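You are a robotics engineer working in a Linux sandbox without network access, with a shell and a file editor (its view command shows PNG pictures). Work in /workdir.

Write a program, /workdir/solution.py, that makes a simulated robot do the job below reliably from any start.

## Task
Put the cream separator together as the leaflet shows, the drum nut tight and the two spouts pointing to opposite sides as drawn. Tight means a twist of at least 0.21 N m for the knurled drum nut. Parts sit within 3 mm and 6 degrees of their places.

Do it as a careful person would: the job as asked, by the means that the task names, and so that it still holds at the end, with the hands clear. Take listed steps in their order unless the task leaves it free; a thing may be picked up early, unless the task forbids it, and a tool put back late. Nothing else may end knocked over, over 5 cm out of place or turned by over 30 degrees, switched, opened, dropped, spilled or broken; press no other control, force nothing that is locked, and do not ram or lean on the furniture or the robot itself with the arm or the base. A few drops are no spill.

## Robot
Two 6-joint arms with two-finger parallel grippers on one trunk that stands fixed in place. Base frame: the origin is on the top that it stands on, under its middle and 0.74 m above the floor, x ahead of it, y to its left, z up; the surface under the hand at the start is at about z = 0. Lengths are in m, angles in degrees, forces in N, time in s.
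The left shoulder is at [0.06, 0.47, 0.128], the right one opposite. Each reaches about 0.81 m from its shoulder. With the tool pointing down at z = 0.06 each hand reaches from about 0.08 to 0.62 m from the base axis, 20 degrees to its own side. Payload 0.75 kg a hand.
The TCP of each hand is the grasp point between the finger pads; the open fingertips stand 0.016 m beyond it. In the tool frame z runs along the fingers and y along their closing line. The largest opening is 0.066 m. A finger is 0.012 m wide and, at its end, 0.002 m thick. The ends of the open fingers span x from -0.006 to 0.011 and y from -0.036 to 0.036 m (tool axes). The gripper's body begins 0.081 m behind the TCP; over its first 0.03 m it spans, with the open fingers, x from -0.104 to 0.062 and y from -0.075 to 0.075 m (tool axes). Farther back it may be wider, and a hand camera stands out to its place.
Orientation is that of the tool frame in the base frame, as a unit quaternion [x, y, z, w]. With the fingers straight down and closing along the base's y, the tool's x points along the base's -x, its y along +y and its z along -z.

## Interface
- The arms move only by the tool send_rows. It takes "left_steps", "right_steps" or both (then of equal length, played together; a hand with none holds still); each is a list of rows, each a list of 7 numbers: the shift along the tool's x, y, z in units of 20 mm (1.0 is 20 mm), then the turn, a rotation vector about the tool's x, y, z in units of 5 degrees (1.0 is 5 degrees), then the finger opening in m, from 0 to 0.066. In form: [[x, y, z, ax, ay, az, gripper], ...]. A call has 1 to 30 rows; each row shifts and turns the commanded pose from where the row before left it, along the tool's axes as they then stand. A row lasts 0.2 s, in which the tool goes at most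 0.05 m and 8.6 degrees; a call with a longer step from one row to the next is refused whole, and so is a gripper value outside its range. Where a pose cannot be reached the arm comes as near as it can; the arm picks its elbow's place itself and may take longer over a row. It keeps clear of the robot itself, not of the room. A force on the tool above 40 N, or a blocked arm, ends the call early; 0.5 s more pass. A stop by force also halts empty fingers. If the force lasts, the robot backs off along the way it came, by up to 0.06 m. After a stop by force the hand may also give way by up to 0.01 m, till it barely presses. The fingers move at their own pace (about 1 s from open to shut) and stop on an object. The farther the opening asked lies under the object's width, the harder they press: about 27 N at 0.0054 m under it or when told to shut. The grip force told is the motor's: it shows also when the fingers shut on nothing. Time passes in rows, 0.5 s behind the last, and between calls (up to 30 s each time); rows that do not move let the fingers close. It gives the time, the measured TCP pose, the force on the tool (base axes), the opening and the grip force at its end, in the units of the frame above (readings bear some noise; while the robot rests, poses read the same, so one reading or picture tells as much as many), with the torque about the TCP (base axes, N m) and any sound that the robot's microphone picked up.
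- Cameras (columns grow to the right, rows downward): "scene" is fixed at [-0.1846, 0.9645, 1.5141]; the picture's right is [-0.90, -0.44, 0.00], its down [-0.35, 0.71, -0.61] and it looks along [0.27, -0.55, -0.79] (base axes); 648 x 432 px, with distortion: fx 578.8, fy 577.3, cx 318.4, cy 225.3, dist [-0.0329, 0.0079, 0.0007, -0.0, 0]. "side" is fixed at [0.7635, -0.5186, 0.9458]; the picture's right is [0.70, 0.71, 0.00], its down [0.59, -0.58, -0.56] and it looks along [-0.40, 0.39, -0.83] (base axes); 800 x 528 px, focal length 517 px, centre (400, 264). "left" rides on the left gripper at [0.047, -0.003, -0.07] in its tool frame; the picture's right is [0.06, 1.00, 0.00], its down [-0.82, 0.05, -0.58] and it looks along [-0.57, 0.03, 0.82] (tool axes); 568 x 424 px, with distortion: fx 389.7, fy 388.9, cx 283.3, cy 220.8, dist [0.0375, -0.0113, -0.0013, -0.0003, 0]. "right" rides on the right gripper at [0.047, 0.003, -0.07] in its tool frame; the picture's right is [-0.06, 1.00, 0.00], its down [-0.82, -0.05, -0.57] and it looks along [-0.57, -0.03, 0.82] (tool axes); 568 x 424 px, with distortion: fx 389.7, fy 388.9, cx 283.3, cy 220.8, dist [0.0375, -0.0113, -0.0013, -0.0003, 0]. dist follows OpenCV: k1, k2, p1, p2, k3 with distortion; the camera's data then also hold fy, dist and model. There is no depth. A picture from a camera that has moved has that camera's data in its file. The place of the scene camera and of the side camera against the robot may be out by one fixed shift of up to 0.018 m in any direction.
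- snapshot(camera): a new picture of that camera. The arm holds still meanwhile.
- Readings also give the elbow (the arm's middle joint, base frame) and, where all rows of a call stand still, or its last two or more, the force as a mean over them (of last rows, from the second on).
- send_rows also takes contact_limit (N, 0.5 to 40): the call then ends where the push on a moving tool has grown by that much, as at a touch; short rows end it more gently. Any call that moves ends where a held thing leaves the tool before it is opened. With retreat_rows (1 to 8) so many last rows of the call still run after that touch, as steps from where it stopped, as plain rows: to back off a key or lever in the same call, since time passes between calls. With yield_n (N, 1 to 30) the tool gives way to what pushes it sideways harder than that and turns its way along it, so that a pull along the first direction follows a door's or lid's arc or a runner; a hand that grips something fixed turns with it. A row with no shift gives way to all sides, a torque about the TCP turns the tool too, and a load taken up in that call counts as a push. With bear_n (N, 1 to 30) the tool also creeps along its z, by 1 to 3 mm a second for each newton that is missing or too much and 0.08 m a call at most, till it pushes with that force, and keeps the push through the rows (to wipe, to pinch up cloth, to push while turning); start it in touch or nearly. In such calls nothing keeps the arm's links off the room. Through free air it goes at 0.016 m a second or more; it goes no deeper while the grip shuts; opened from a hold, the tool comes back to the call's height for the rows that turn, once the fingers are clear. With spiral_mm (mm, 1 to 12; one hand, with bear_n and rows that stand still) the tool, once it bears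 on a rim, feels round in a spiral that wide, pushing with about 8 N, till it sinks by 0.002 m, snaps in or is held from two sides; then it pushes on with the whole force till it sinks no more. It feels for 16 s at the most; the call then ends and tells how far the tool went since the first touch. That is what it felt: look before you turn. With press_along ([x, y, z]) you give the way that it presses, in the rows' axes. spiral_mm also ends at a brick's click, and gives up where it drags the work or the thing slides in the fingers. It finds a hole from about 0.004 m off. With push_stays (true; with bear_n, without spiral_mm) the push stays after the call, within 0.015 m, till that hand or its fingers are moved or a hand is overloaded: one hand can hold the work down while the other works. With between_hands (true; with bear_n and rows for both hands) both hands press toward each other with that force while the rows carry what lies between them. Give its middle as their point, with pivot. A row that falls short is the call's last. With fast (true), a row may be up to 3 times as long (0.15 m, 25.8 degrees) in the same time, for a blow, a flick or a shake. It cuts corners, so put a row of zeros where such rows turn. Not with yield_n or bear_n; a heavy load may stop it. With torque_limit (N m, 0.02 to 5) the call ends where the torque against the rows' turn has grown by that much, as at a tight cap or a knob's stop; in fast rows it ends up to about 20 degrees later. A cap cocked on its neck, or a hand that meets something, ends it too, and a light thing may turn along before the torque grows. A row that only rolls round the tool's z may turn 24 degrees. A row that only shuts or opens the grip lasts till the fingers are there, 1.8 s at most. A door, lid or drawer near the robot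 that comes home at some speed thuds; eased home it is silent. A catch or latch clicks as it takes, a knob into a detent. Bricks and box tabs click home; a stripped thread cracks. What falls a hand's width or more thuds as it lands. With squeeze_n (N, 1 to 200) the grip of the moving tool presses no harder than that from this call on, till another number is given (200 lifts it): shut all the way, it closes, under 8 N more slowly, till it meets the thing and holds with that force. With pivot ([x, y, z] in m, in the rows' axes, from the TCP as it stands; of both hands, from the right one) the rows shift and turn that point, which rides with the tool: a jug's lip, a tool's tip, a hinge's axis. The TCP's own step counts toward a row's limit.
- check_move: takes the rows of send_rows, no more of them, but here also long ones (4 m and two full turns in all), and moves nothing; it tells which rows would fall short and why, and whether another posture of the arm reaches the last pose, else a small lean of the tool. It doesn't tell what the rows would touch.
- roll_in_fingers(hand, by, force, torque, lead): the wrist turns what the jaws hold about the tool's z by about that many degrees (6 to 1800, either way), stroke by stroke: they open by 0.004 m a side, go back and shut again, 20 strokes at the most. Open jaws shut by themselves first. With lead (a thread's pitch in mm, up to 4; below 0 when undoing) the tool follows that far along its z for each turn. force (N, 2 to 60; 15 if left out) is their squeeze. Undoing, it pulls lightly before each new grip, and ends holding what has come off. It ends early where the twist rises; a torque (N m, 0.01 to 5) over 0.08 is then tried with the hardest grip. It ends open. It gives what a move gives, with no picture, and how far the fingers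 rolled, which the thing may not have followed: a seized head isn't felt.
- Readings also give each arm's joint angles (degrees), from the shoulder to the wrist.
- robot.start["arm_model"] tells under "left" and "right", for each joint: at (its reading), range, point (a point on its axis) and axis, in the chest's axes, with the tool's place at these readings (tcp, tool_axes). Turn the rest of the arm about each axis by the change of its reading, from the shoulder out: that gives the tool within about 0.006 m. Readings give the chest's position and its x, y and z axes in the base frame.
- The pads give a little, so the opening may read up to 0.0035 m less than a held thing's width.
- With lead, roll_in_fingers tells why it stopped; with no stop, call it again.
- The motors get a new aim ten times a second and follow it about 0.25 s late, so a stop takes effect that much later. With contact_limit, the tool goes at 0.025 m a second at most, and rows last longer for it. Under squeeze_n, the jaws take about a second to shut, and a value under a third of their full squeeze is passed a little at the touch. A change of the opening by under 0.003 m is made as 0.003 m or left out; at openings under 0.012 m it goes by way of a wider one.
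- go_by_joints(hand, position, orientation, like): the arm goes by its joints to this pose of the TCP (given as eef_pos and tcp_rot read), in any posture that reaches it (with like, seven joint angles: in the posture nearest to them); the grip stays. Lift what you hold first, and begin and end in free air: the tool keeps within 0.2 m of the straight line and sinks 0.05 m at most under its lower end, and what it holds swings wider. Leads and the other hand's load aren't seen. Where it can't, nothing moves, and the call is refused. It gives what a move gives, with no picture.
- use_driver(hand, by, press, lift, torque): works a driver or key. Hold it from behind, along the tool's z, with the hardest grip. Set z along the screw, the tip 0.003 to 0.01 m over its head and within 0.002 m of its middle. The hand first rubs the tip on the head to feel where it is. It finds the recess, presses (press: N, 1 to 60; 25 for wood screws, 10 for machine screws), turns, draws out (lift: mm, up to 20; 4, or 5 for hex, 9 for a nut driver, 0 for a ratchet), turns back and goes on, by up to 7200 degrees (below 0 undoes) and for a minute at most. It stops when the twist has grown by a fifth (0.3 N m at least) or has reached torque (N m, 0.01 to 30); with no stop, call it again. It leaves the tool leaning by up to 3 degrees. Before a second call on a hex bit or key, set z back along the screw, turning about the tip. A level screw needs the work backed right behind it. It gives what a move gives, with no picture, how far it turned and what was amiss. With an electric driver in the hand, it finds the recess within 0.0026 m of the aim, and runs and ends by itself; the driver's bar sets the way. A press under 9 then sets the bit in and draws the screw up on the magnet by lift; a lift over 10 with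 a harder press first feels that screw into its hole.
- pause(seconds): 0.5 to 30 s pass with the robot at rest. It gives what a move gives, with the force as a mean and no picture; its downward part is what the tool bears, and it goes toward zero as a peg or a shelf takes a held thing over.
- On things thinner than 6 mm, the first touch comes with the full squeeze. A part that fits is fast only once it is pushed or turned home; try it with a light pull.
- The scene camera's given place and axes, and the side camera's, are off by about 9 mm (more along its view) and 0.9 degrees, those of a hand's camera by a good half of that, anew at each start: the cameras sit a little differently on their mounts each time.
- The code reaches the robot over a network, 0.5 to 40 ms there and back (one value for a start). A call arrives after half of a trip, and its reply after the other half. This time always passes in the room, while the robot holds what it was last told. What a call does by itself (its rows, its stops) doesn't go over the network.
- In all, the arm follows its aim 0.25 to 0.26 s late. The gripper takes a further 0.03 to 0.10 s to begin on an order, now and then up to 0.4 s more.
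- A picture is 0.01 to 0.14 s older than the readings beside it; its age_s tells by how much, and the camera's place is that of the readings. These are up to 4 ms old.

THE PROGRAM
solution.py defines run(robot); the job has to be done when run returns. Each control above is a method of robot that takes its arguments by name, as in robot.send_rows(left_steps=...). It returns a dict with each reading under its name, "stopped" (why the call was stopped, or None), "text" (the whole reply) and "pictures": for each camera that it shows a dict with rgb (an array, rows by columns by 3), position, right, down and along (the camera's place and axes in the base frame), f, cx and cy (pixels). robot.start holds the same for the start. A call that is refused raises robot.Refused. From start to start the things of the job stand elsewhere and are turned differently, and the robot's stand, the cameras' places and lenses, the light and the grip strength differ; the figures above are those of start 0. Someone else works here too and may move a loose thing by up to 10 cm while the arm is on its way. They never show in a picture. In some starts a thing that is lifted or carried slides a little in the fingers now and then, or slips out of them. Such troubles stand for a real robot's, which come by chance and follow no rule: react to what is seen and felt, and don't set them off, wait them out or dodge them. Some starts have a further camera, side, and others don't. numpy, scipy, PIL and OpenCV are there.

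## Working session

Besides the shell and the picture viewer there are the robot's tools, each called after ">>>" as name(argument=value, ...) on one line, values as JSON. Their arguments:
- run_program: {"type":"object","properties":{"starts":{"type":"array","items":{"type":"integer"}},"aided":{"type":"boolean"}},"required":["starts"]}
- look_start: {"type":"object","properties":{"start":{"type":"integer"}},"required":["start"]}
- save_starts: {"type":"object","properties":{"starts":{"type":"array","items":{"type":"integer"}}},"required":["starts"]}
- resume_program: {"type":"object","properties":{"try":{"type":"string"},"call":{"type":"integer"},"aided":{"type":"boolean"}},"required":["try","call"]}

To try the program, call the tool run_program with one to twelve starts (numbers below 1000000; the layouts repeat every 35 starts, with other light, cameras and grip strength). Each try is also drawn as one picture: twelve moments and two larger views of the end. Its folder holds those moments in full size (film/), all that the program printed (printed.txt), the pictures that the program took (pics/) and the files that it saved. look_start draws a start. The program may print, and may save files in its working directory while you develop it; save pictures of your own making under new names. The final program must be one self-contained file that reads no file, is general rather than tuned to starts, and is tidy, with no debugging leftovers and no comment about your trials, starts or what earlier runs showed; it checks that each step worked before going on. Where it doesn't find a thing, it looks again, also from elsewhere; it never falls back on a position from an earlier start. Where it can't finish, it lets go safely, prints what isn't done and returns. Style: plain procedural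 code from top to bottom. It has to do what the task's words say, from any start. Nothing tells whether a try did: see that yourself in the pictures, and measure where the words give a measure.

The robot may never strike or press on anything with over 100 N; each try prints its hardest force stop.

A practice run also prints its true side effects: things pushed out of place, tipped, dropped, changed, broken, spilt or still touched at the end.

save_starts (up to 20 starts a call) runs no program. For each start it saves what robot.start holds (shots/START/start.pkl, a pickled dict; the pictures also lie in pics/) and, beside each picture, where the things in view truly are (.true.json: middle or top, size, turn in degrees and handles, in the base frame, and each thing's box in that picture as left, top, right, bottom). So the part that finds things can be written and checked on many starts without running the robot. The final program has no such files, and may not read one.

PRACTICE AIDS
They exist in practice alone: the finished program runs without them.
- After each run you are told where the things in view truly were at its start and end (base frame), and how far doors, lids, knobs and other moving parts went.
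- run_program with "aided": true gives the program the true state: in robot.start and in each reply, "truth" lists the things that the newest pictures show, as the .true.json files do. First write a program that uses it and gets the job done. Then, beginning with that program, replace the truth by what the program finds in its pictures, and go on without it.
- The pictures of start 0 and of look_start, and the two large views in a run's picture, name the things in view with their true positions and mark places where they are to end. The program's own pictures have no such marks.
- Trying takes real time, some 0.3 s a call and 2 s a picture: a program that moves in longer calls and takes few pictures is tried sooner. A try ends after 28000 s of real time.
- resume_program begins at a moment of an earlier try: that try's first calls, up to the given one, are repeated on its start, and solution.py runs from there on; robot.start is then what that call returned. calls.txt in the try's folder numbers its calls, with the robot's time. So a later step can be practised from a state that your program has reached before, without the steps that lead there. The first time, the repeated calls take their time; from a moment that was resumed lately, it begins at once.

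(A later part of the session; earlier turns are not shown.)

```bash
cd /workdir && cat src/60_finding.py; sed -n 283,298p src/70_handling.py
```

```text
# ---------------------------------------------------------------------------------------------
# Finding things

TABLE = np.array([[-40.0, -680.0], [760.0, 600.0]])           # where a thing can be reached at all
MIDDLE = np.array([370.0, -30.0, 0.0])                        # where both hands reach well
LOOSE_FIT = spread(8.0, 4 * DEG)


def make_thing(name, pose, state="standing"):
    return Record(name=name, shape=SHAPES[name], pose=pose, state=state, hits=0.0, misses=0, turned=False)


def convincing(view, form, fit, quality=0.55):
    return fit is not None and fit.quality > quality and colour_share(view, form, fit) > 0.55


def all_round(fit):
    """Whether edges of all directions bear a fit out, and not only one or two long lines."""
    groups = (np.arctan2(*fit.normals.T) % np.pi * 3.99 / np.pi).astype(int)
    return ((np.bincount(groups, fit.matched, 4) + 1) / (np.bincount(groups, minlength=4) + 2)).min() > 0.3


def merit(fit):
    """Ranks fits that differ in how much of a shape they cover."""
    return fit.quality * np.sqrt(fit.share) * len(fit.pixels) ** 0.15


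def upright(pose, form):
    return frame([pose[0, 3], pose[1, 3], form.rest])


def locate(view, form, pose, reach, others=()):
    """Fits a shape that is within reach of this pose. A fit from the pose itself is preferred."""
    widths = (2.5, 2, 1.5, 1.5, 1, 1)
    direct = fit_pose(view, form, pose, others, LOOSE_FIT, widths)
    if direct and direct.quality > 0.85:
        return direct
    tilts = grid(*[span(min(reach / 6, 6), 3) * DEG] * 2, [0])
    while True:
        shifts = sight_shifts(view, pose, reach, reach)
        pose = ranked_poses(view, form, [moved(pose, spin=tilt) for tilt in tilts], shifts, others)[0]
        if reach < 12:
            break
        reach /= 3
    found = fit_pose(view, form, pose, others, LOOSE_FIT, widths)
    return found if not direct or (found and found.quality > direct.quality + 0.03) else direct


def best_fit(view, form, fit, poses, shifts, others=()):
    """The best of a given fit and of those that begin at these poses and shifts."""
    rivals = [fit_pose(view, form, pose, others, LOOSE_FIT, (4, 4, 3, 2, 1.5, 1.5, 1, 1))
              for pose in ranked_poses(view, form, poses, shifts, others)[:8]]
    return max(filter(None, [fit, *rivals]), default=None,
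               key=lambda rival: (rival.quality - (0.27 if rival is fit else 0.3)) * len(rival.pixels))


def red_place(view):
    """Where a view shows a large red patch in the middle of the table, if it does."""
    red = cv2.morphologyEx((colour_maps(view)["red"] & (view.covered == 0)).astype(np.uint8),
                           cv2.MORPH_CLOSE, np.ones((15, 15)))
    _, _, stats, centres = cv2.connectedComponentsWithStats(red)
    places = pixels_on_level(view, centres[1:], SHAPES["base"].height / 2)
    areas = stats[1:, 4] * (length(places - view.pose[:3, 3]) / view.focal[0]) ** 2
    areas[length(places - MIDDLE) > 230] = 0
    return places[areas.argmax()] * [1, 1, 0] if areas.max(initial=0) > 2500 else None


def sight_base(view, place):
    """Fits the base near this place in a view, which need not be calibrated yet."""
    fit = locate(view, SHAPES["base"], frame(place), 40)
    return fit if convincing(view, SHAPES["base"], fit) and fit.share > 0.7 else None


def sight_known(w, view, target=None):
    """Measures the things that the view should show, and counts for each whether it does."""
    for thing in present(w):
        if (thing.state in ("held", "loose") or length(thing.pose[:3, 3] - view.pose[:3, 3]) > 560
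                or sighting_of(view, thing)):
            continue
        others = present(w, thing)
        share = visible_edges(view, thing.shape, thing.pose, others)[2]
        if share < (0.1 if thing is target else 0.25 if thing.state == "seated" else 0.45):
            continue
        reach = doubt(w, view, thing)
        fit = locate(view, thing.shape, thing.pose, reach, others)
        if (convincing(view, thing.shape, fit, 0.45 if thing is target else 0.55)
                and length((fit.pose - thing.pose)[:2, 3]) < 4 + 2 * reach):
            add_sighting(view, thing, fit)
            thing.hits, thing.misses = thing.hits + fit.quality * fit.share, 0
        elif share > 0.8:
            thing.misses += 1


def sighting_of(view, thing):
    return next((sighting for sighting in view.sightings if sighting.thing is thing), None)


def candidates(view, form, free, stances):
    """The poses at which a shape lies best on the view's edges, the best first. Each is one of
    these stances, shifted over the table."""
    middles, eye, found = [carry(stance, Z * form.height / 2) for stance in stances], view.pose[:3, 3], []
    level, wanted = np.mean(middles, 0)[2], free & (direction_maps(view).max(0) > 70)
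    for pixel in grid(np.arange(36, view.size[0] + 26, 71), np.arange(36, view.size[1] + 26, 71)):
        centre = pixels_on_level(view, pixel[None], level)[0]
        far = length(centre - eye)
        margin = 36 + form.radius * view.focal[0] / far * 0.7
        (left, top), (right, bottom) = np.maximum(pixel - margin, 0).astype(int), (pixel + margin).astype(int)
        if far > 600 or wanted[top:bottom, left:right].sum() < 25:
            continue
        shifts = pixels_on_level(view, pixel + grid(span(36, 2), span(36, 2)), level) - centre
        for stance, middle in zip(stances, middles):
            pose = moved(stance, (centre - middle) * [1, 1, 0])
            points, tangents = outline(form, local(pose, eye), 5 * far / view.focal[0])
            if len(points) < 10:
                continue
            pick = np.linspace(0, len(points) - 1, 70).astype(int)
            points, tangents = carry(pose, points[pick]), tangents[pick] @ pose[:3, :3].T
            normals = unit(project(view, points + 0.1 * tangents) - project(view, points))[:, ::-1] * [1, -1]
            scores = edge_scores(view, points, normals, shifts, 4)
            for _ in range(2):
                best = scores.argmax()
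                found.append((scores[best], moved(pose, shifts[best])))
                scores[length(shifts - shifts[best]) < form.radius] = 0
    return [pose for score, pose in sorted(found, key=lambda entry: -entry[0])
            if score > 0.15 and (pose[:2, 3] > TABLE[0]).all() and (pose[:2, 3] < TABLE[1]).all()]


def apart(form, poses, count, each=1):
    """The first so many of these poses, with no more than some of them, all leaning differently,
    at any one place."""
    kept, places, axes = [], np.zeros((0, 3)), np.zeros((0, 3))
    for pose in poses:
        place = carry(pose, Z * form.height / 2)
        there = length(places - place) < form.radius
        if there.sum() < each and (axes[there] @ pose[:3, 2] < np.cos(12 * DEG)).all():
            kept, places, axes = kept + [pose], np.vstack([places, place]), np.vstack([axes, pose[:3, 2]])
        if len(kept) == count:
            break
    return kept


def unexplained(view, colour):
    """Which pixels have this colour and show neither a finger nor a thing that the view measured."""
    free = (view.covered == 0).astype(np.uint8)
    for sighting in view.sightings:
        points = visible_edges(view, sighting.thing.shape, sighting.thing.pose)[0]
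        if len(points) and colour in ("white", "black", sighting.thing.shape.colour):
            hull = cv2.convexHull(project(view, points).astype(np.int32))
            cv2.polylines(cv2.fillConvexPoly(free, hull, 0), [hull], True, 0, 9)
    return (free > 0) & colour_maps(view)[colour]


def overlap(first, second):
    apart = length(first.pose[:2, 3] - second.pose[:2, 3])
    return apart < 0.8 * (first.shape.radius + second.shape.radius)


def sight_new(w, view, names):
    """Looks for things of these kinds in a calibrated view and adds them to the known ones."""
    known, found = present(w), []
    for name in names:
        form = SHAPES[name]
        poses = candidates(view, form, unexplained(view, form.colour), [frame(Z * form.rest)])
        for pose in apart(form, poses, 12 if name == "disc" else 3):
            thing = make_thing(name, pose)
            if any(overlap(thing, s.thing) and s.thing.hits > 1.5 for s in view.sightings):
                continue
            others = [other for other in known if not overlap(thing, other)]
            fit = locate(view, form, thing.pose, 5, others)
            if (convincing(view, form, fit, 0.6) and fit.share > 0.55 and lean_of(fit.pose) < 7 * DEG
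                    and abs(fit.pose[2, 3] - form.rest) < 12):
                thing.pose, thing.hits = upright(fit.pose, form), fit.quality * fit.share
                found.append((merit(fit), thing, fit))
    for _, thing, fit in sorted(found, key=lambda entry: -entry[0]):
        rivals = [other for other in present(w) if other.state != "held" and overlap(thing, other)]
        if all(other.misses and (other.hits < 1.5 or other.name == thing.name) for other in rivals):
            for other in rivals:
                other.state = "gone"
            w.things.append(thing)
            add_sighting(view, thing, fit)


def lowest(form, pose):
    """The height of a shape's lowest point."""
    return pose[2, 3] + (form.profile @ [-np.sin(lean_of(pose)), pose[2, 2]]).min()


def grounded(view, form, pose):
    """A fitted pose, brought nearer along the line of sight if it lies below the table."""
    sunk, ray = min(lowest(form, pose), 0), pose[:3, 3] - view.pose[:3, 3]
    return moved(pose, ray * sunk / (view.pose[2, 3] - sunk))


def foreign(w, view, name):
    """Which pixels have a part's colour, and show no leaflet, channel or edge of a known thing.
    Edges that hardly fit a part of the same kind are left, as another may lie on that."""
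    known = np.zeros(view.covered.shape, np.uint8)
    for thing in present(w) + [w.leaflet]:
        fit = thing is not w.leaflet and fit_pose(view, thing.shape, thing.pose, present(w, thing))
        if fit and (thing.name != name or fit.quality > 0.72):
            known[tuple(np.clip(fit.pixels + 0.5, 0, view.size - 1).astype(int).T[::-1])] = 1
        if thing.shape.box is not None:
            points = carry(thing.pose, box_points(thing.shape.box))
            points = points[(points[:, 2] > 8) & (local(view.pose, points)[:, 2] > 10)]
            if len(points):
                cv2.fillConvexPoly(known, cv2.convexHull(project(view, points).astype(np.int32)), 1)
    tinted = colour_maps(view)[SHAPES[name].colour].astype(np.uint8)
    return (cv2.dilate(tinted, np.ones((7, 7))) > cv2.dilate(known, np.ones((5, 5)))) & (view.covered == 0)


def shrunk(view, free, scale):
    """A smaller copy of a view, in which only edges on the free pixels count."""
    size = (view.size * scale).astype(int)
    rgb, shown = (cv2.resize(image, size, interpolation=cv2.INTER_AREA) for image in (view.rgb, free.astype(np.uint8)))
    return Record(rgb=rgb, covered=1 - shown, directions=None, pose=view.pose, size=size,
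                  focal=view.focal * size / view.size, centre=(view.centre + 0.5) * size / view.size - 0.5,
                  lens=view.lens)


def stances_of(name, step):
    """The ways in which a part may lie on something, so many degrees apart. A tall part does not
    stay on its head, and a ring looks the same from both sides."""
    form = SHAPES[name]
    most = 91 if name in ("seal", "nut") else 116 if form.height > 2.1 * form.radius else 181
    poses = [frame(rotation=turn(lean * np.array([np.cos(way), np.sin(way), 0])))
             for lean in np.arange(0, most, step) * DEG
             for way in np.linspace(0, 2 * np.pi, int(360 / step * np.sin(lean)) + 1, endpoint=False)]
    return [raised(pose, 6 - lowest(form, pose)) for pose in poses]


def fallen_fits(w, view, name, near=None):
    """The fits of a part in any posture to what no known thing explains in a view, the best first.
    Near a given place the search is finer."""
    form, free, fits = SHAPES[name], foreign(w, view, name), []
    size = np.hypot(form.radius, form.height / 2)
    if near is None:
        stances, scale = stances_of(name, 10), 0.07 * view.pose[2, 3] / size
    else:
        far, pixels = length(near - view.pose[:3, 3]), grid(*map(np.arange, view.size))
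        free &= length(pixels - project(view, near)).reshape(view.size).T < (size + 25) * view.focal[0] / far
        stances, scale = stances_of(name, 7.5), 0.085 * far / size
    small = shrunk(view, free, min(scale, 1))
    for pose in apart(form, candidates(small, form, small.covered == 0, stances), 24, 6 if near is None else 16):
        middle = carry(pose, Z * form.height / 2)
        leans = [turned_about(pose, middle, pose[:3, :3] @ lean) for lean in grid(*[span(6, 3) * DEG] * 2, [0])]
        fit = best_fit(view, form, None, leans, sight_shifts(view, pose, 0.12 * size + 2, 20), present(w))
        fit = fit and locate(view, form, fit.pose, 4, present(w))
        if convincing(view, form, fit) and all_round(fit) and fit.share > 0.45 and -22 < lowest(form, fit.pose) < 50:
            fit.pose = grounded(view, form, fit.pose)
            fits.append(fit)
    return sorted(fits, key=lambda fit: -merit(fit))


def mark_scores(w, views, name, poses):
    """How well a thing's marks lie on edges of these views at each of these poses."""
    edges = np.array(MARKS[name], float)
    counts = np.clip(length(edges[:, 1] - edges[:, 0]) / 6, 1, 14).astype(int)
    points = np.vstack([start + (end - start) * ((np.arange(count) + 0.5) / count)[:, None]
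                        for (start, end), count in zip(edges, counts)])
    tangents = np.repeat(unit(edges[:, 1] - edges[:, 0]), counts, axis=0)
    poses = np.array(poses)
    points = np.einsum("pij,nj->pni", poses[:, :3, :3], points) + poses[:, None, :3, 3]
    tangents = np.einsum("pij,nj->pni", poses[:, :3, :3], tangents)
    total, count = np.zeros(len(poses)), np.zeros(len(poses))
    for view in views:
        pixels = project(view, points)
        shown = in_sight(view, pixels) & (local(view.pose, points)[..., 2] > 10)
        if len(poses) < 1000:
            shown[shown] = unhidden(points[shown], view.pose[:3, 3], present(w))
        along = project(view, points[shown] + 0.1 * tangents[shown]) - pixels[shown]
        layers = np.round(np.arctan2(-along[:, 0], along[:, 1]) * 12 / np.pi).astype(int) % 12
        column, row = (pixels[shown] + 0.5).astype(int).T
        scores = np.zeros(shown.shape)
        scores[shown] = direction_maps(view)[layers, row, column] / 255
        if SHAPES[name].colour in ("blue", "yellow"):
            tinted = cv2.dilate(colour_maps(view)[SHAPES[name].colour].astype(np.uint8), np.ones((5, 5)))
            scores[shown] *= tinted[row, column]
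        total, count = total + scores.sum(1), count + shown.sum(1)
    return total / (count + 0.7 * points.shape[1])


def find_yaw(w, thing, views):
    """Turns a thing about its axis to where its marks are seen. Tells whether they are, clearly."""
    yaws = span(45 if thing.name in ("base", "bottom") else 180, 1) * DEG
    scores = mark_scores(w, views, thing.name, [thing.pose @ frame(rotation=turn(yaw * Z)) for yaw in yaws])
    best = yaws[scores.argmax()]
    near = np.abs(wrap(yaws - best)) < 3.5 * DEG
    if scores.max() < max(0.1, 2 * np.median(scores)):
        return False
    yaw = best + np.average(wrap(yaws - best)[near], weights=scores[near] ** 3)
    thing.pose[:3, :3], thing.turned = thing.pose[:3, :3] @ turn(yaw * Z), True
    return True


def find_leaflet(w, views):
    """Finds the leaflet's stand from its foot and side edges."""
    def best(places, count):
        poses = [frame([x, y, 0], turn(yaw * DEG * Z)) for x, y, yaw in places]
        return places[np.argsort(-mark_scores(w, views, "leaflet", poses))[:count]]

    views = [view for view in views if view.pose[0, 2] > 0]
    lines = best(grid(np.arange(480, 760, 2), [0], span(24, 1)), 12)
    places = np.vstack([line + grid([0], span(200, 2), [0]) @ turn(line[2] * DEG * Z).T for line in lines])
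    x, y, yaw = best(places, 1)[0]
    return make_thing("leaflet", frame([x, y, 0], turn(yaw * DEG * Z) @ LEAFLET_LEAN))
    if tool_pose(arm)[2, 3] > pose[2, 3] + 7:
        raise Mishap(f"the fingers came down on the {step.name}")
    settle(w, arm, pose, TIPS, 1.0, 1.0 + short, 3)
    if short > 2.5:
        press_down(w, arm, rows=5, bear_n=2)
    hold = invert(tool_pose(arm)) @ thing.pose
    set_fingers(w, arm, 0, step.squeeze)
    check_grip(arm, step)
    forget(w, thing)
    arm.held = make_thing(step.name, thing.pose.copy(), "held")
    arm.hold = moved(hold, Y * (invert(plan.grip) - hold)[1, 3])
    arm.unsure = grip_spread(arm, 0.6, np.array([3 if step.wall else 1, 1.5, 1]) * DEG)
    w.things.append(arm.held)
    lift(w, arm, step, 28)
```

```bash
cd /workdir && cat dev/harness.py dev/e3.py dev/e5.py dev/fake.py dev/build.sh dev/nt.sh
```

```text
# ===== practice harness (not part of the final program) =====
import pickle as _pickle, time as _time, traceback as _tb, os as _os, json as _json
np.set_printoptions(precision=2, suppress=True, linewidth=220)
_CFG = globals().get('_CFG', {})
_CFG.update(_CFG.get('per', {}).get(int(''.join(c for c in _os.environ.get('LAY', _os.getcwd().split('start')[-1]) if c.isdigit()) or -1), {}))
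class _Stop(BaseException): pass
_T0 = _time.time()
class _Logged:
    def __init__(s, robot, n=0):
        s._r = robot; s.start = robot.start; s.Refused = robot.Refused; s.n = n; s.t = robot.start.get('t', 0)
        s.log = [dict(n=n, name='start', args={}, r=s._strip(robot.start))]; s.last = robot.start
    def _strip(s, r):
        r = dict(r); r['pictures'] = {k: {a: b for a, b in v.items() if a != 'rgb'} for k, v in (r.get('pictures') or {}).items()}; return r
    def __getattr__(s, name):
        f = getattr(s._r, name)
        def call(**k):
            if _time.time() - _T0 > _CFG.get('limit', 11500): raise _Stop
            s.n += 1
            try: r = f(**k)
            except Exception as e:
                s.log.append(dict(n=s.n, name=name, args=k, r=None, err=str(e))); _note('REFUSED', name, str(e)[:200]); raise
            s.t = r.get('t', s.t); s.log.append(dict(n=s.n, name=name, args=k, r=s._strip(r)))
            if 't' in r: s.last = r
            head = r.get('text', '').split('t: ')[0].strip()
            if r.get('stopped') or (head and name != 'snapshot'): _note('  reply', name, (head or r['stopped'])[:300])
            for line in r.get('text', '').split('\n'):
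                if 'sound' in line.lower(): _note('  SOUND', line[:200])
            return r
        return call
    def save(s): _pickle.dump(s.log, open('log.pkl', 'wb'))
_R = None; _W = None
def _note(*a):
    open('notes.txt', 'a').write(f'{_R.n if _R else 0} {_R.t if _R else 0:.0f} ' + ' '.join(str(round(float(x), 2)) if isinstance(x, (float, np.floating)) else str(x) for x in a) + '\n')
def _wrap(name, after=None, before=None):
    if name not in globals(): return
    f = globals()[name]
    def g(*a, **k):
        b = before(*a, **k) if before else None
        r = f(*a, **k)
        if after: after(r, b, *a, **k)
        return r
    globals()[name] = g
def _pose(p): return f'{p[:3, 3]} lean {np.array([p[0, 2], p[1, 2]]) / DEG}'
def _overlay(w, view, extra=()):
    im = view.rgb[:, :, ::-1].copy()
    items = [(s.thing.shape, view.pose @ s.pose, f'{s.thing.name} {s.trust:.1f}', (0, 255, 0), s.thing) for s in view.sightings] + list(extra)
    for form, pose, label, col, th in items:
        px = project(view, visible_edges(view, form, pose, present(w, th) if th is not None else ())[0])
        for u in (px + .5).astype(int): im[u[1], u[0]] = col
        if len(px): u = tuple(px.mean(0).astype(int).tolist()); cv2.putText(im, label, (u[0] - 30, u[1]), 0, .4, (0, 0, 0), 3); cv2.putText(im, label, (u[0] - 30, u[1]), 0, .4, (0, 255, 255), 1)
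    _os.makedirs('ov', exist_ok=True); cv2.imwrite(f'ov/{view.n:04d}.jpg', im, [1, 88])
def _snap(view, b, w, arm):
    view.n, view.width = _R.n, arm.width; _os.makedirs('vw', exist_ok=True); cv2.imwrite(f'vw/{view.n:04d}.png', view.rgb[:, :, ::-1]); _overlay(w, view)
def _study(r, b, w, view, *a):
    _note('  view', view.n, view.arm.hand, 'play', view.play / DEG, ' '.join(f'{s.thing.name}:{s.trust:.2f}' + ('' if s.thing.state != 'seated' else str(((view.pose @ s.pose) - s.thing.pose)[:3, 3].round(1))) for s in view.sightings), 'missed', [t.name for t in present(w) if t.misses])
    _overlay(w, view)
def _held(ok, b, w, arm, step, view, *a):
    if not ok: _note('  held NOT SEEN', view.arm.hand); return
    fit = _FIT; view.held = (step.name, invert(view.pose) @ arm.held.pose)
    _note('  held', view.arm.hand, 'q %.2f share %.2f' % (fit.quality, fit.share), 'change', (arm.hold - b)[:3, 3], turn_between(b, arm.hold) / DEG, 'fit-hold', (view.pose @ _SIGHT.pose - arm.held.pose)[:3, 3], 'lean', arm.held.pose[:2, 2] / DEG, 'w', arm.width)
    _overlay(w, view, [(arm.held.shape, arm.held.pose, 'held', (255, 0, 255), arm.held)])
def _settle(r, b, w, arm, pose, point, *a):
    _note('  settle', _R.n - b[0], 'first', b[1], 'end', carry(tool_pose(arm), point) - carry(pose, point), turn_between(pose, tool_pose(arm)) / DEG)
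def _plan(p, b, w, step, thing, options):
    _note('PLAN', step.name, thing.state, thing.pose[:3, 3].round(), 'lean', round(lean_of(thing.pose) / DEG), p and (p.arm.hand, 'ASIDE' * p.aside, 'tilt', round(p.tilt / DEG), 'place', round(p.place_yaw / DEG), 'cost', round(float(p.cost), 1)), 'cpu', _time.process_time() - b)
def _save(w, tag):
    d = Record(**{**vars(w), 'robot': None}); keep = [(v, dict(vars(v))) for v in w.views]; forget_pictures(w)
    _os.makedirs('ck', exist_ok=True); _pickle.dump((_R.n, d), open(f'ck/{_R.n:04d}_{tag}.pkl'.replace(' ', ''), 'wb'))
    for v, k in keep: vars(v).update(k)
    _note('CHECKPOINT', tag, 'cpu', round(_time.process_time()), _time.strftime('%H:%M:%S'), 'MB', __import__('resource').getrusage(0).ru_maxrss // 1024); _R.save()
    if tag == _CFG.get('stop'): raise _Stop
def _surveyed(r, b, w):
    _note('SURVEY', len(w.views), 'missing', missing(w), '|'.join(f'{t.name} {t.pose[:2, 3].round()} h{t.hits:.1f}' + (f' yaw {yaw_of(t.pose) / DEG:.0f}' if t.turned else '') for t in present(w)), 'leaflet', w.fixtures[-1].pose[:2, 3].round(), round(np.arctan2(-w.fixtures[-1].pose[0, 1], w.fixtures[-1].pose[1, 1]) / DEG))
    _save(w, 'survey')
def _seat(s, b, w, arm, step, thing, *a):
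    _note('SEAT', step.name, bool(s) and round(_FIT.quality, 2), step.seat, _pose(moved(thing.pose, -w.base.pose[:3, 3])), 'mate', (mate_of(w, step).pose - w.base.pose)[:2, 3]); _overlay(w, w.views[-1], [(thing.shape, thing.pose, '', (255, 0, 255), thing)])
_wrap('snapshot', _snap); _wrap('study', _study); _wrap('survey', _surveyed); _wrap('look_at_seat', _seat); _wrap('push_to_middle', lambda *a: _note('  pushed'))
def _made(s, b, view, thing, fit):
    global _FIT, _SIGHT
    if thing.state in ('held', 'loose'): _FIT, _SIGHT = fit, s
_wrap('make_sighting', _made)
_wrap('turn_nut', lambda r, b, w, arm, step, h, n: _note('  NUT', h, n, 'twist', r))
_wrap('point_spout', lambda r, b, w, step, t: _note('  POINTED', step.name, yaw_of(t.pose) / DEG))
_wrap('clear_way', lambda r, b, *a: _time.process_time() - b > 1.5 and _note('  slow way', len(r), _time.process_time() - b), lambda *a: _time.process_time())
_wrap('put_down', lambda r, b, w, arm: _note('  PUT DOWN', w.things[-1].name, w.things[-1].pose[:3, 3].round()))
_wrap('fallen_fits', lambda r, b, w, v, name: _note('  FALLEN?', name, v.n, len(r), *[f'{f.pose[:3, 3].round()} {f.pose[:3, 2]} q{f.quality:.2f}' for f in r[:1]], 'cpu', _time.process_time() - b), lambda *a: _time.process_time())
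def _fallen(r, b, w, v, name):
    t = w.things[-1]
    if len(w.things) > b and t.state == 'loose': _note('  FALLEN', name, _pose(t.pose), 'axis', t.pose[:3, 2], 'low', lowest(t.shape, t.pose)); _overlay(w, w.views[-1], [(t.shape, t.pose, 'fallen', (255, 0, 255), t)])
_wrap('sight_fallen', _fallen, lambda w, *a: len(w.things))
_wrap('measure_hold', _held, lambda w, arm, *a: arm.hold.copy())
_wrap('find_yaw', lambda r, b, w, thing, views: _note('  yaw', thing.name, r, b / DEG, '->', yaw_of(thing.pose) / DEG), lambda w, thing, views: yaw_of(thing.pose))
_wrap('press_down', lambda r, b, w, arm, **k: _state(arm, _STEP, f'press {k}') if arm.held and not w.plan.aside else _note('  state press', carry(tool_pose(arm), TIPS)))
def _stepped(w, step, *a):
    global _STEP; _STEP = step
_wrap('settle', _settle, lambda w, arm, pose, point, *a: (_R.n, carry(tool_pose(arm), point) - carry(pose, point)))
_wrap('cheapest_plan', _plan, lambda *a: _time.process_time())
_wrap('set_fingers', lambda r, b, w, arm, *a: _note('  fingers', a, 'width', arm.width, 'force', _R.last[arm.hand + '_grip_force']))
def _state(arm, step, tag):
    p = tool_pose(arm) @ arm.hold
    _note('  state', tag, (p - seat_of(_W, step, 0))[:3, 3], 'yaw', yaw_of(p) / DEG, 'lean', p[:2, 2] / DEG, 'F', _R.last[arm.hand + '_force'], 'M', _R.last[arm.hand + '_moment'], 'w', arm.width)
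_wrap('lower', lambda r, b, w, arm, start, way: _state(arm, _STEP, f'lower {way:.1f}'))
_wrap('pick_up', lambda r, b, w, step: _save(w, f'hold{len(w.stack)}'))
_wrap('do_step', lambda r, b, w, *a: _save(w, f'done{len(w.stack)}'), _stepped)
_wrap('bring', lambda r, b, w, *a: _save(w, f'entry{len(w.stack)}'))
def _swung(r, b, w, arm, step, grip, height, start, end):
    want = seat_of(w, step, w.plan.seat_yaw + end, height + PITCH * (end - start) / (360 * DEG)) @ grip
    _note('  swing', round(start / DEG), round(end / DEG), r, 'twist', arm.twist, 'F', _R.last[arm.hand + '_force'], 'M', _R.last[arm.hand + '_moment'], 'w', arm.width, 'lag', turn_between(want, tool_pose(arm)) / DEG, (tool_pose(arm) - want)[:3, 3])
_wrap('swing', _swung)
_wrap('measure_height', lambda r, b, w, arm, step, thing, h: (_note('  height', h, '->', r, _pose(moved(thing.pose, -w.base.pose[:3, 3]))), _overlay(w, w.views[-1], [(thing.shape, thing.pose, '', (255, 0, 255), thing)])))
_mishap_init = lambda s, *a: (_note('MISHAP', *a), Exception.__init__(s, *a))[1]
Mishap.__init__ = _mishap_init
def _load(robot):
    n, w = _pickle.load(open(_CFG['resume'], 'rb')); w.robot = robot; robot.n = n
    for t in w.things + w.fixtures: t.shape = SHAPES[t.name]
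    vars(w).setdefault('last_seen', {}); vars(w).setdefault('leaflet', [t for t in w.fixtures if t.name == 'leaflet'][0]); vars(w).setdefault('placed', None)
    for h, a in w.arms.items():
        for k, v in vars(make_arm(h)).items(): vars(a).setdefault(k, v)
    return w
if 'only' in _CFG:
    class _Steps(list):
        def __getitem__(s, k): return [list(s)[i] for i in _CFG['only']][k] if isinstance(k, slice) else list(s)[k]
    STEPS = _Steps(STEPS)
def _woke(w, *a):
    global _W; _W = w
if _CFG.get('resume'): wake = _load; survey = lambda w: None
_wrap('wake', _woke)
_run = run
def run(robot):
    global _R
    _R = robot = _Logged(robot)
    try: globals().get('experiment', _run)(robot)
    except _Stop: pass
    except Exception: print(_tb.format_exc()[-700:]); _note(_tb.format_exc())
    finally:
        if _W is not None: _CFG['stop'] = None; _save(_W, 'end')
        print('calls', robot.n, 't', robot.t, 'cpu', round(_time.process_time()), 'steps', _W and len(_W.stack))
def persist(w, action, step):
    for attempt in range(_CFG.get('tries', 5)):
        try:
            if attempt and w.plan:
                _save(w, 'mishap'); back_off(w)
            return action(w, step)
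        except Mishap as mishap:
            reason = str(mishap)
            if 'not found' in reason: break
    _save(w, 'giveup')
    raise Mishap(reason)
_search = search
def search(w, found, unseen, limit): _search(w, found, unseen, limit if not w.floor == 0 else min(limit, _CFG.get('views', 8)))
# deliberate drops, to practise the recovery
_rng = np.random.default_rng(int(''.join(c for c in __import__('os').getcwd().split('start')[-1] if c.isdigit()) or 0))
mate_of = lambda w, step: w.base
hover_height = lambda w, step: max({'bottom': 80, 'seal': 167, 'distributor': 167, 'disc': 167, 'top disc': 167, 'hood': 167, 'nut': 167, 'skim spout': 168, 'cream spout': 168, 'chamber': 178, 'float': 190, 'bowl': 209, 'tap': 231}[step.name] - step.seat, step.entry) + 22
_search = search
def search(w, found, unseen, limit): _search(w, found, unseen, limit if not w.floor == 0 else min(limit, 4))
def experiment(robot):
    w = wake(robot); survey(w); import time; t0 = time.time()
    for k in _CFG['drop']:
        if time.time() - t0 > _CFG.get('wall', 1800): break
        step = STEPS[k]; _stepped(w, step); stage = 0
        for attempt in range(4):
            try:
                if attempt: _save(w, 'mishap'); back_off(w)
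                arm = fetch(w, step)
                if stage == 0:
                    if arm.lost: renew_aim(w, arm)
                    path = clear_way(w, arm, true_joints(arm), joints_for(arm, holding_at(w, arm, step, hover_height(w, step))))
                    n = int(_rng.integers(2, max(4, len(path) * 0.7))); opening = arm.width + 5
                    send = w.robot.send_rows
                    def once(**k):
                        key = arm.hand + '_steps'; rows = k[key][:n + 2]; rows[n][6] = rows[n + 1][6] = min(opening, 66) / 1000
                        del w.robot.send_rows; r = dict(send(**{key: rows})); r['stopped'] = 'DROPPED'; return r
                    w.robot.send_rows = once; stage = 1
                    try: drive(w, arm, path)
                    except Mishap: pass
                    _note('FALLEN drop', step.name, 'row', n, 'of', len(path), (tool_pose(arm) @ arm.hold)[:3, 3].round())
                    arm.held.pose = tool_pose(arm) @ arm.hold; forget(w, arm.held); arm.held = None; arm.opening = step.opening
                    raise Mishap('dropped')
                hold_at(w, arm, step, seat_of(w, step, w.plan.seat_yaw, hover_height(w, step)))
                _note('FALLEN recovered', step.name, w.plan.thing.state, w.plan.thing.pose[:3, 3].round()); put_down(w, arm)
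                t = w.things[-1]; ok = measure_anew(w, look_closely(w, arm, t, bearing_of(arm, t.pose[:3, 3]), 0), t); _note('FALLEN stands', ok, _pose(t.pose))
                if ok and lean_of(t.pose) < 4 * DEG: t.state, t.hits, t.pose = 'standing', 1.5, frame([*t.pose[:2, 3], t.shape.rest if 'disc' in t.name else 0], turn(yaw_of(t.pose) * Z))
                if 'disc' in t.name: w.fixtures = [f for f in w.fixtures if not overlap(f, t)]
                if t.name == 'seal': t.state = 'loose'
                break
            except Mishap as m:
                if 'not found' in str(m) or 'out of reach' in str(m): break
        if w.working.held: break
        _save(w, f'drop{k}'); forget_pictures(w)
"""Offline stand-in for the robot (own renderer, no physics), for testing the program's logic."""
import sys, os, pickle, shutil, json
sys.path.insert(0, '/workdir/dev')
import glob
os.environ['LAY'] = sys.argv[1]
_CFG = eval(os.environ.get('CFG', 'dict()'))
exec(''.join(open(f).read() for f in sorted(glob.glob('/workdir/src/*.py'))) + (open(os.environ['EXTRA']).read() if 'EXTRA' in os.environ else '') + open('/workdir/dev/harness.py').read())
COL = dict(red=(150, 35, 35), white=(225, 225, 225), black=(40, 40, 42), yellow=(200, 165, 40), blue=(50, 110, 190), orange=(235, 115, 35))
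def quads(form):
    Q = []; a = np.linspace(0, 2 * np.pi, 41); c = np.c_[np.cos(a), np.sin(a), 0 * a]
    P = form.profile
    for p0, p1 in zip(P, P[1:]):
        L = np.linspace(p0, p1, int(length(p1 - p0) / 12) + 2)
        for (r0, z0), (r1, z1) in zip(L, L[1:]):
            A, B = c * r0 + z0 * Z, c * r1 + z1 * Z; Q.append(np.stack([A[:-1], A[1:], B[1:], B[:-1]], 1))
    return np.concatenate(Q)
def boxq(lo, hi):
    g = grid(*zip(lo, hi)); return g[[[0, 1, 3, 2], [4, 6, 7, 5], [0, 4, 5, 1], [2, 3, 7, 6], [0, 2, 6, 4], [1, 5, 7, 3]]]
class Fake:
    class Refused(Exception): pass
    def __init__(s, lay, seed=0):
        s.rng = np.random.default_rng(seed); s.t = 0; s.tight = 0; s.held_rows = 0; s.drops = eval(os.environ.get('DROPS', '{}')); s.things = []; s.arms = {}; s.seated = []; s.worst = (99, None)
        for n, x, y, yaw in lay['things']:
            t = make_thing(n, frame([x, y, SHAPES[n].rest], turn(yaw * DEG * Z))); t.q = quads(t.shape); s.things.append(t)
            if 'spout' in n:
                e = np.array(MARKS[n], float); t.q = np.concatenate([t.q, [[e[0][0], e[0][1], e[1][1], e[1][0]], [e[3][0], e[3][1], e[2][1], e[2][0]], [e[2][0], e[2][1], e[0][1], e[0][0]] - 7 * Z]])
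            if n == 'seal':
                k = make_thing('seal stand', t.pose @ frame([0, 0, -16])); k.q = np.concatenate([boxq((-36, -40, 0), (36, 40, 6))]); k.low = True; s.things.append(k)
        x, y, yaw = lay['leaflet']; t = make_thing('leaflet', frame([x, y, 0], turn(yaw * DEG * Z) @ LEAFLET_LEAN))
        t.q = np.array([[(0, a, b), (0, a, b + 29), (0, a + 42, b + 29), (0, a + 42, b)] for a in range(-210, 210, 42) for b in range(0, 290, 29)], float); s.things.append(t)
        s.base = s.things[[t.name for t in s.things].index('base')]
        S = pickle.load(open('/workdir/shots/0/start.pkl', 'rb'))
        for h in HANDS:
            a = make_arm(h); a.read = read_joints(S, h); a.command = chain(h, a.read)[0]; a.offsets = s.rng.normal(0, 1.8, 6) * DEG
            a.pic = {k: v for k, v in S['pictures'][h].items() if k != 'rgb'}; a.told_mount = invert(a.command) @ make_view(S['pictures'][h]).told
            a.mount = moved(a.told_mount, s.rng.normal(0, 3, 3), s.rng.normal(0, .2, 3) * DEG); a.trail = s.rng.normal(0, .08, 6) * DEG * np.ones((2, 1)); s.arms[h] = a
        s.start = s.reply(); s.start['pictures'] = {h: s.picture(h) for h in HANDS}
    def picture(s, h):
        a = s.arms[h]; told = chain(h, a.read)[0] @ a.told_mount; p = dict(a.pic, position=told[:3, 3] / 1000, right=told[:3, 0], down=told[:3, 1], along=told[:3, 2], rgb=np.zeros((424, 568, 3), np.uint8))
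        v = make_view(p); v.pose = tool_pose(a) @ a.mount; eye = v.pose[:3, 3]; im = np.full((424 * 3, 568 * 3, 3), 128, np.uint8); Q = []; C = []; D = []
        for t in s.things:
            q = carry(t.pose, t.q); n = unit(np.cross(q[:, 2] - q[:, 0], q[:, 3] - q[:, 1])); ok = (local(v.pose, q)[..., 2].min(1) > 15) & ((n * (eye - q[:, 0])).sum(1) > 0)
            Q.append(q[ok]); C.append(np.outer(.7 + .28 * n[ok] @ unit(np.array([.3, .2, 1])), COL[t.shape.colour])); D.append(length(q[ok].mean(1) - eye) + 200 * hasattr(t, 'low'))
        Q, C, D = map(np.concatenate, (Q, C, D)); px = project(v, Q); ok = (px.max(1) > 0).all(1) & (px.min(1) < v.size).all(1) & (np.abs(px).max((1, 2)) < 1500)
        px = (((px + .5) * 3 - .5) * 16).round().astype(np.int32)
        for i in np.flatnonzero(ok)[np.argsort(-D[ok])]: cv2.fillConvexPoly(im, px[i], C[i].tolist(), 8, 4)
        v.pose = a.mount; c = finger_corners(a.width)
        for side in (1, -1): cv2.fillPoly(im, [(((project(v, np.vstack([c[0] + [[0, 60, -40], [3, 60, -14], [3, 6.3, -14]], c, c[-1] + [[-9, 2.5, -24], [0, 60, -24]]]) * [1, side, 1]) + .5) * 3 - .5) * 16).round().astype(np.int32)], (30, 30, 30), 8, 4)
        im = cv2.GaussianBlur(cv2.resize(im, (568, 424), interpolation=cv2.INTER_AREA), (0, 0), .6)
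        p['rgb'] = np.clip(im + s.rng.normal(0, 1.5, im.shape), 0, 255).astype(np.uint8); return p
    def reply(s, stopped=None):
        r = dict(t=round(s.t, 1), stopped=stopped, text='', pictures={})
        for h, a in s.arms.items():
            p = chain(h, a.read)[0]; j = a.read / DEG * JOINT_SIGNS[h]
            r.update({h + '_eef_pos': p[:3, 3] / 1000, h + '_tcp_rot': Rotation.from_matrix(p[:3, :3]).as_quat(), h + '_force': [0, 0, 0], h + '_moment': [0, 0, .5 * s.tight], h + '_gripper_width': a.width / 1000, h + '_grip_force': 0, h + '_joint angles': np.r_[j[:2], 0, j[2:]]})
        return r
    def snapshot(s, camera): return dict(pictures={camera: s.picture(camera) if camera != 'scene' else pickle.load(open(f'/workdir/shots/{sys.argv[1]}/start.pkl', 'rb'))['pictures']['scene']})
    def follow(s, a):
        aim = unchain(a.hand, a.command); assert aim is not None and (aim > JOINT_RANGE[0]).all() and (aim < JOINT_RANGE[1]).all(), ('unreachable aim', aim)
        back, forth = trailing(a, aim); q = np.clip(a.read, aim - forth, aim - back); a.read = q + (q != a.read) * s.rng.normal(0, .04, 6) * DEG
        if a.held: a.held.pose = tool_pose(a) @ a.hold
        W = Record(things=[t for t in s.things if t.name != 'seal stand'], fixtures=[], floor=-5, arms={h: Record(held=None) for h in HANDS})
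        near = [t for t in s.things if length(t.pose[:2, 3] - carry(tool_pose(a), TIPS)[:2]) < t.shape.radius + 3]
        g = room(W, a, [true_joints(a)], load_points(a) if not s.base in near else hand_points(a.width, False), *[t for t in near if t.state == 'standing' or a.held is None])[0]
        if g < s.worst[0]: s.worst = (round(float(g), 1), _R.n)
    def go_by_joints(s, hand, position, orientation, like=None):
        a = s.arms[hand]; a.command = frame(1000 * np.array(position), Rotation.from_quat(orientation).as_matrix()); s.follow(a); s.t += 1; return s.reply()
    def step_of(s, t): return [k for k in STEPS if k.name == t.name][sum(u.name == t.name for u in s.seated if u is not t) if t.name == 'disc' else 0]
    def send_rows(s, left_steps=None, right_steps=None, **k):
        a = s.arms['left' if left_steps else 'right']; rows = left_steps or right_steps; assert len(rows) <= 30; s.t += .5
        for i, r in enumerate(rows):
            assert length(np.array(r[:3])) <= 2.5 and length(np.array(r[3:6])) <= 1.72; old = a.read
            a.command = a.command @ frame(np.array(r[:3]) * 20, turn(np.array(r[3:6]) * 5 * DEG)); s.follow(a); s.t += .2 + (len(rows) == 1)
            want = r[6] * 1000; tips = carry(tool_pose(a), TIPS)
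            if a.held and a.held.name == 'nut' and want > a.width and length((a.held.pose - s.base.pose)[:2, 3]) < 5:
                t = a.held; a.held = None; t.pose = frame([*s.base.pose[:2, 3], max(154.4, min(t.pose[2, 3], 163) - 1.2)]); s.tight = t.pose[2, 3] < 154.5; t.state = 'seated'
            if a.held and want > a.width:
                t = a.held; a.held = None; t.state = 'standing'; off = length((t.pose - s.base.pose)[:2, 3])
                if off < 5: t.pose = frame([*s.base.pose[:2, 3], s.step_of(t).seat], turn(yaw_of(t.pose) * Z)); t.state = 'seated'; s.seated += [t] * (not any(t is u for u in s.seated))
                else: print('put down', t.name, t.pose[:3, 3], lean_of(t.pose) / DEG); t.pose = frame([*t.pose[:2, 3], 20.7 * ('disc' in t.name)], turn(yaw_of(t.pose) * Z))
            if not a.held and want == 0:
                for t in s.things:
                    if any(k.name == t.name for k in STEPS):
                        st = s.step_of(t); p = local(t.pose, tips)
                        if abs(length(p[:2]) - st.wall) < 6 and abs(p[2] - st.tips) < 7 and (not a.held or t.pose[2, 3] > a.held.pose[2, 3]): a.held, a.hold, a.width = t, invert(tool_pose(a)) @ t.pose, st.width - 1
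            if a.held and a.held.name in s.drops and s.held_rows >= 10:
                t, a.held, a.width = a.held, None, 0; lean = s.drops.pop(t.name) * DEG; way = s.rng.uniform(0, 7); t.state = 'standing'
                for _ in range(999):
                    at = t.pose[:3, 3] * [1, 1, 0] + s.rng.normal(0, 60, 3) * [1, 1, 0]
                    if all(length((at - u.pose[:3, 3])[:2]) > u.shape.radius + t.shape.radius + t.shape.height * np.sin(lean) + 5 for u in s.things if u is not t) and 140 < at[0] < 500: break
                p = frame(at, turn(lean * np.array([np.cos(way), np.sin(way), 0]))); t.pose = raised(p, -lowest(t.shape, p)); _note('FAKE DROP', t.name, t.pose[:3, 3], t.pose[:3, 2]); return s.reply('the held thing left the tool')
            s.held_rows = s.held_rows + 1 if a.held else 0
            if not a.held: a.width = want
            elif length((a.held.pose - s.base.pose)[:2, 3]) < 5 and a.held.pose[2, 3] < s.step_of(a.held).seat - .3:
                d = s.step_of(a.held).seat - a.held.pose[2, 3]; a.read = unchain(a.hand, raised(chain(a.hand, a.read)[0], d)); a.held.pose = tool_pose(a) @ a.hold
                if 'contact_limit' in k:
                    a.command[2, 3] = chain(a.hand, a.read)[0][2, 3]; return s.reply(f"stopped in row {i + 1}: the force on the tool changed by as much as was asked; the commanded pose now lies on the row's line")
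        return s.reply()
if __name__ == '__main__':
    LAY = json.load(open('/workdir/dev/layouts.json'))
    for k in sys.argv[1:]:
        d = f'/tmp/fake{k}'; shutil.rmtree(d, ignore_errors=True); os.makedirs(d); os.chdir(d); f = Fake(LAY[k], int(k)); run(f); print(k, 'closest', f.worst)
#!/bin/bash
# usage: dev/build.sh "dict(stop='done1', resume='...')" [extra.py]
cd /workdir; (cat src/*.py; echo; echo "_CFG = ${1:-dict()}"; cat $2 dev/harness.py) > solution.py; python -m py_compile solution.py
#!/bin/bash
# usage: nt.sh run [from-call] [to-call]
awk -v a=${2:-0} -v b=${3:-99999} '$1>=a && $1<=b' /workdir/runs/$1/notes.txt | grep -E 'PLAN|SEAT|held|state|MISHAP|reply|pushed|PUT|NUT|POINTED|slow|FALLEN|yaw|SOUND|REFUSED|Error' | grep -v SURVEY | sed -E 's/\{.rows.: [0-9], //; s/ cpu .*//; s/ +/ /g; s/\[ /[/g; s/ \]/]/g; s/([0-9]\.[0-9])[0-9] /\1 /g; s/([0-9]\.[0-9])[0-9]\]/\1]/g; /swing/!s/ M \[.*//' | cut -c1-${W:-170}
```

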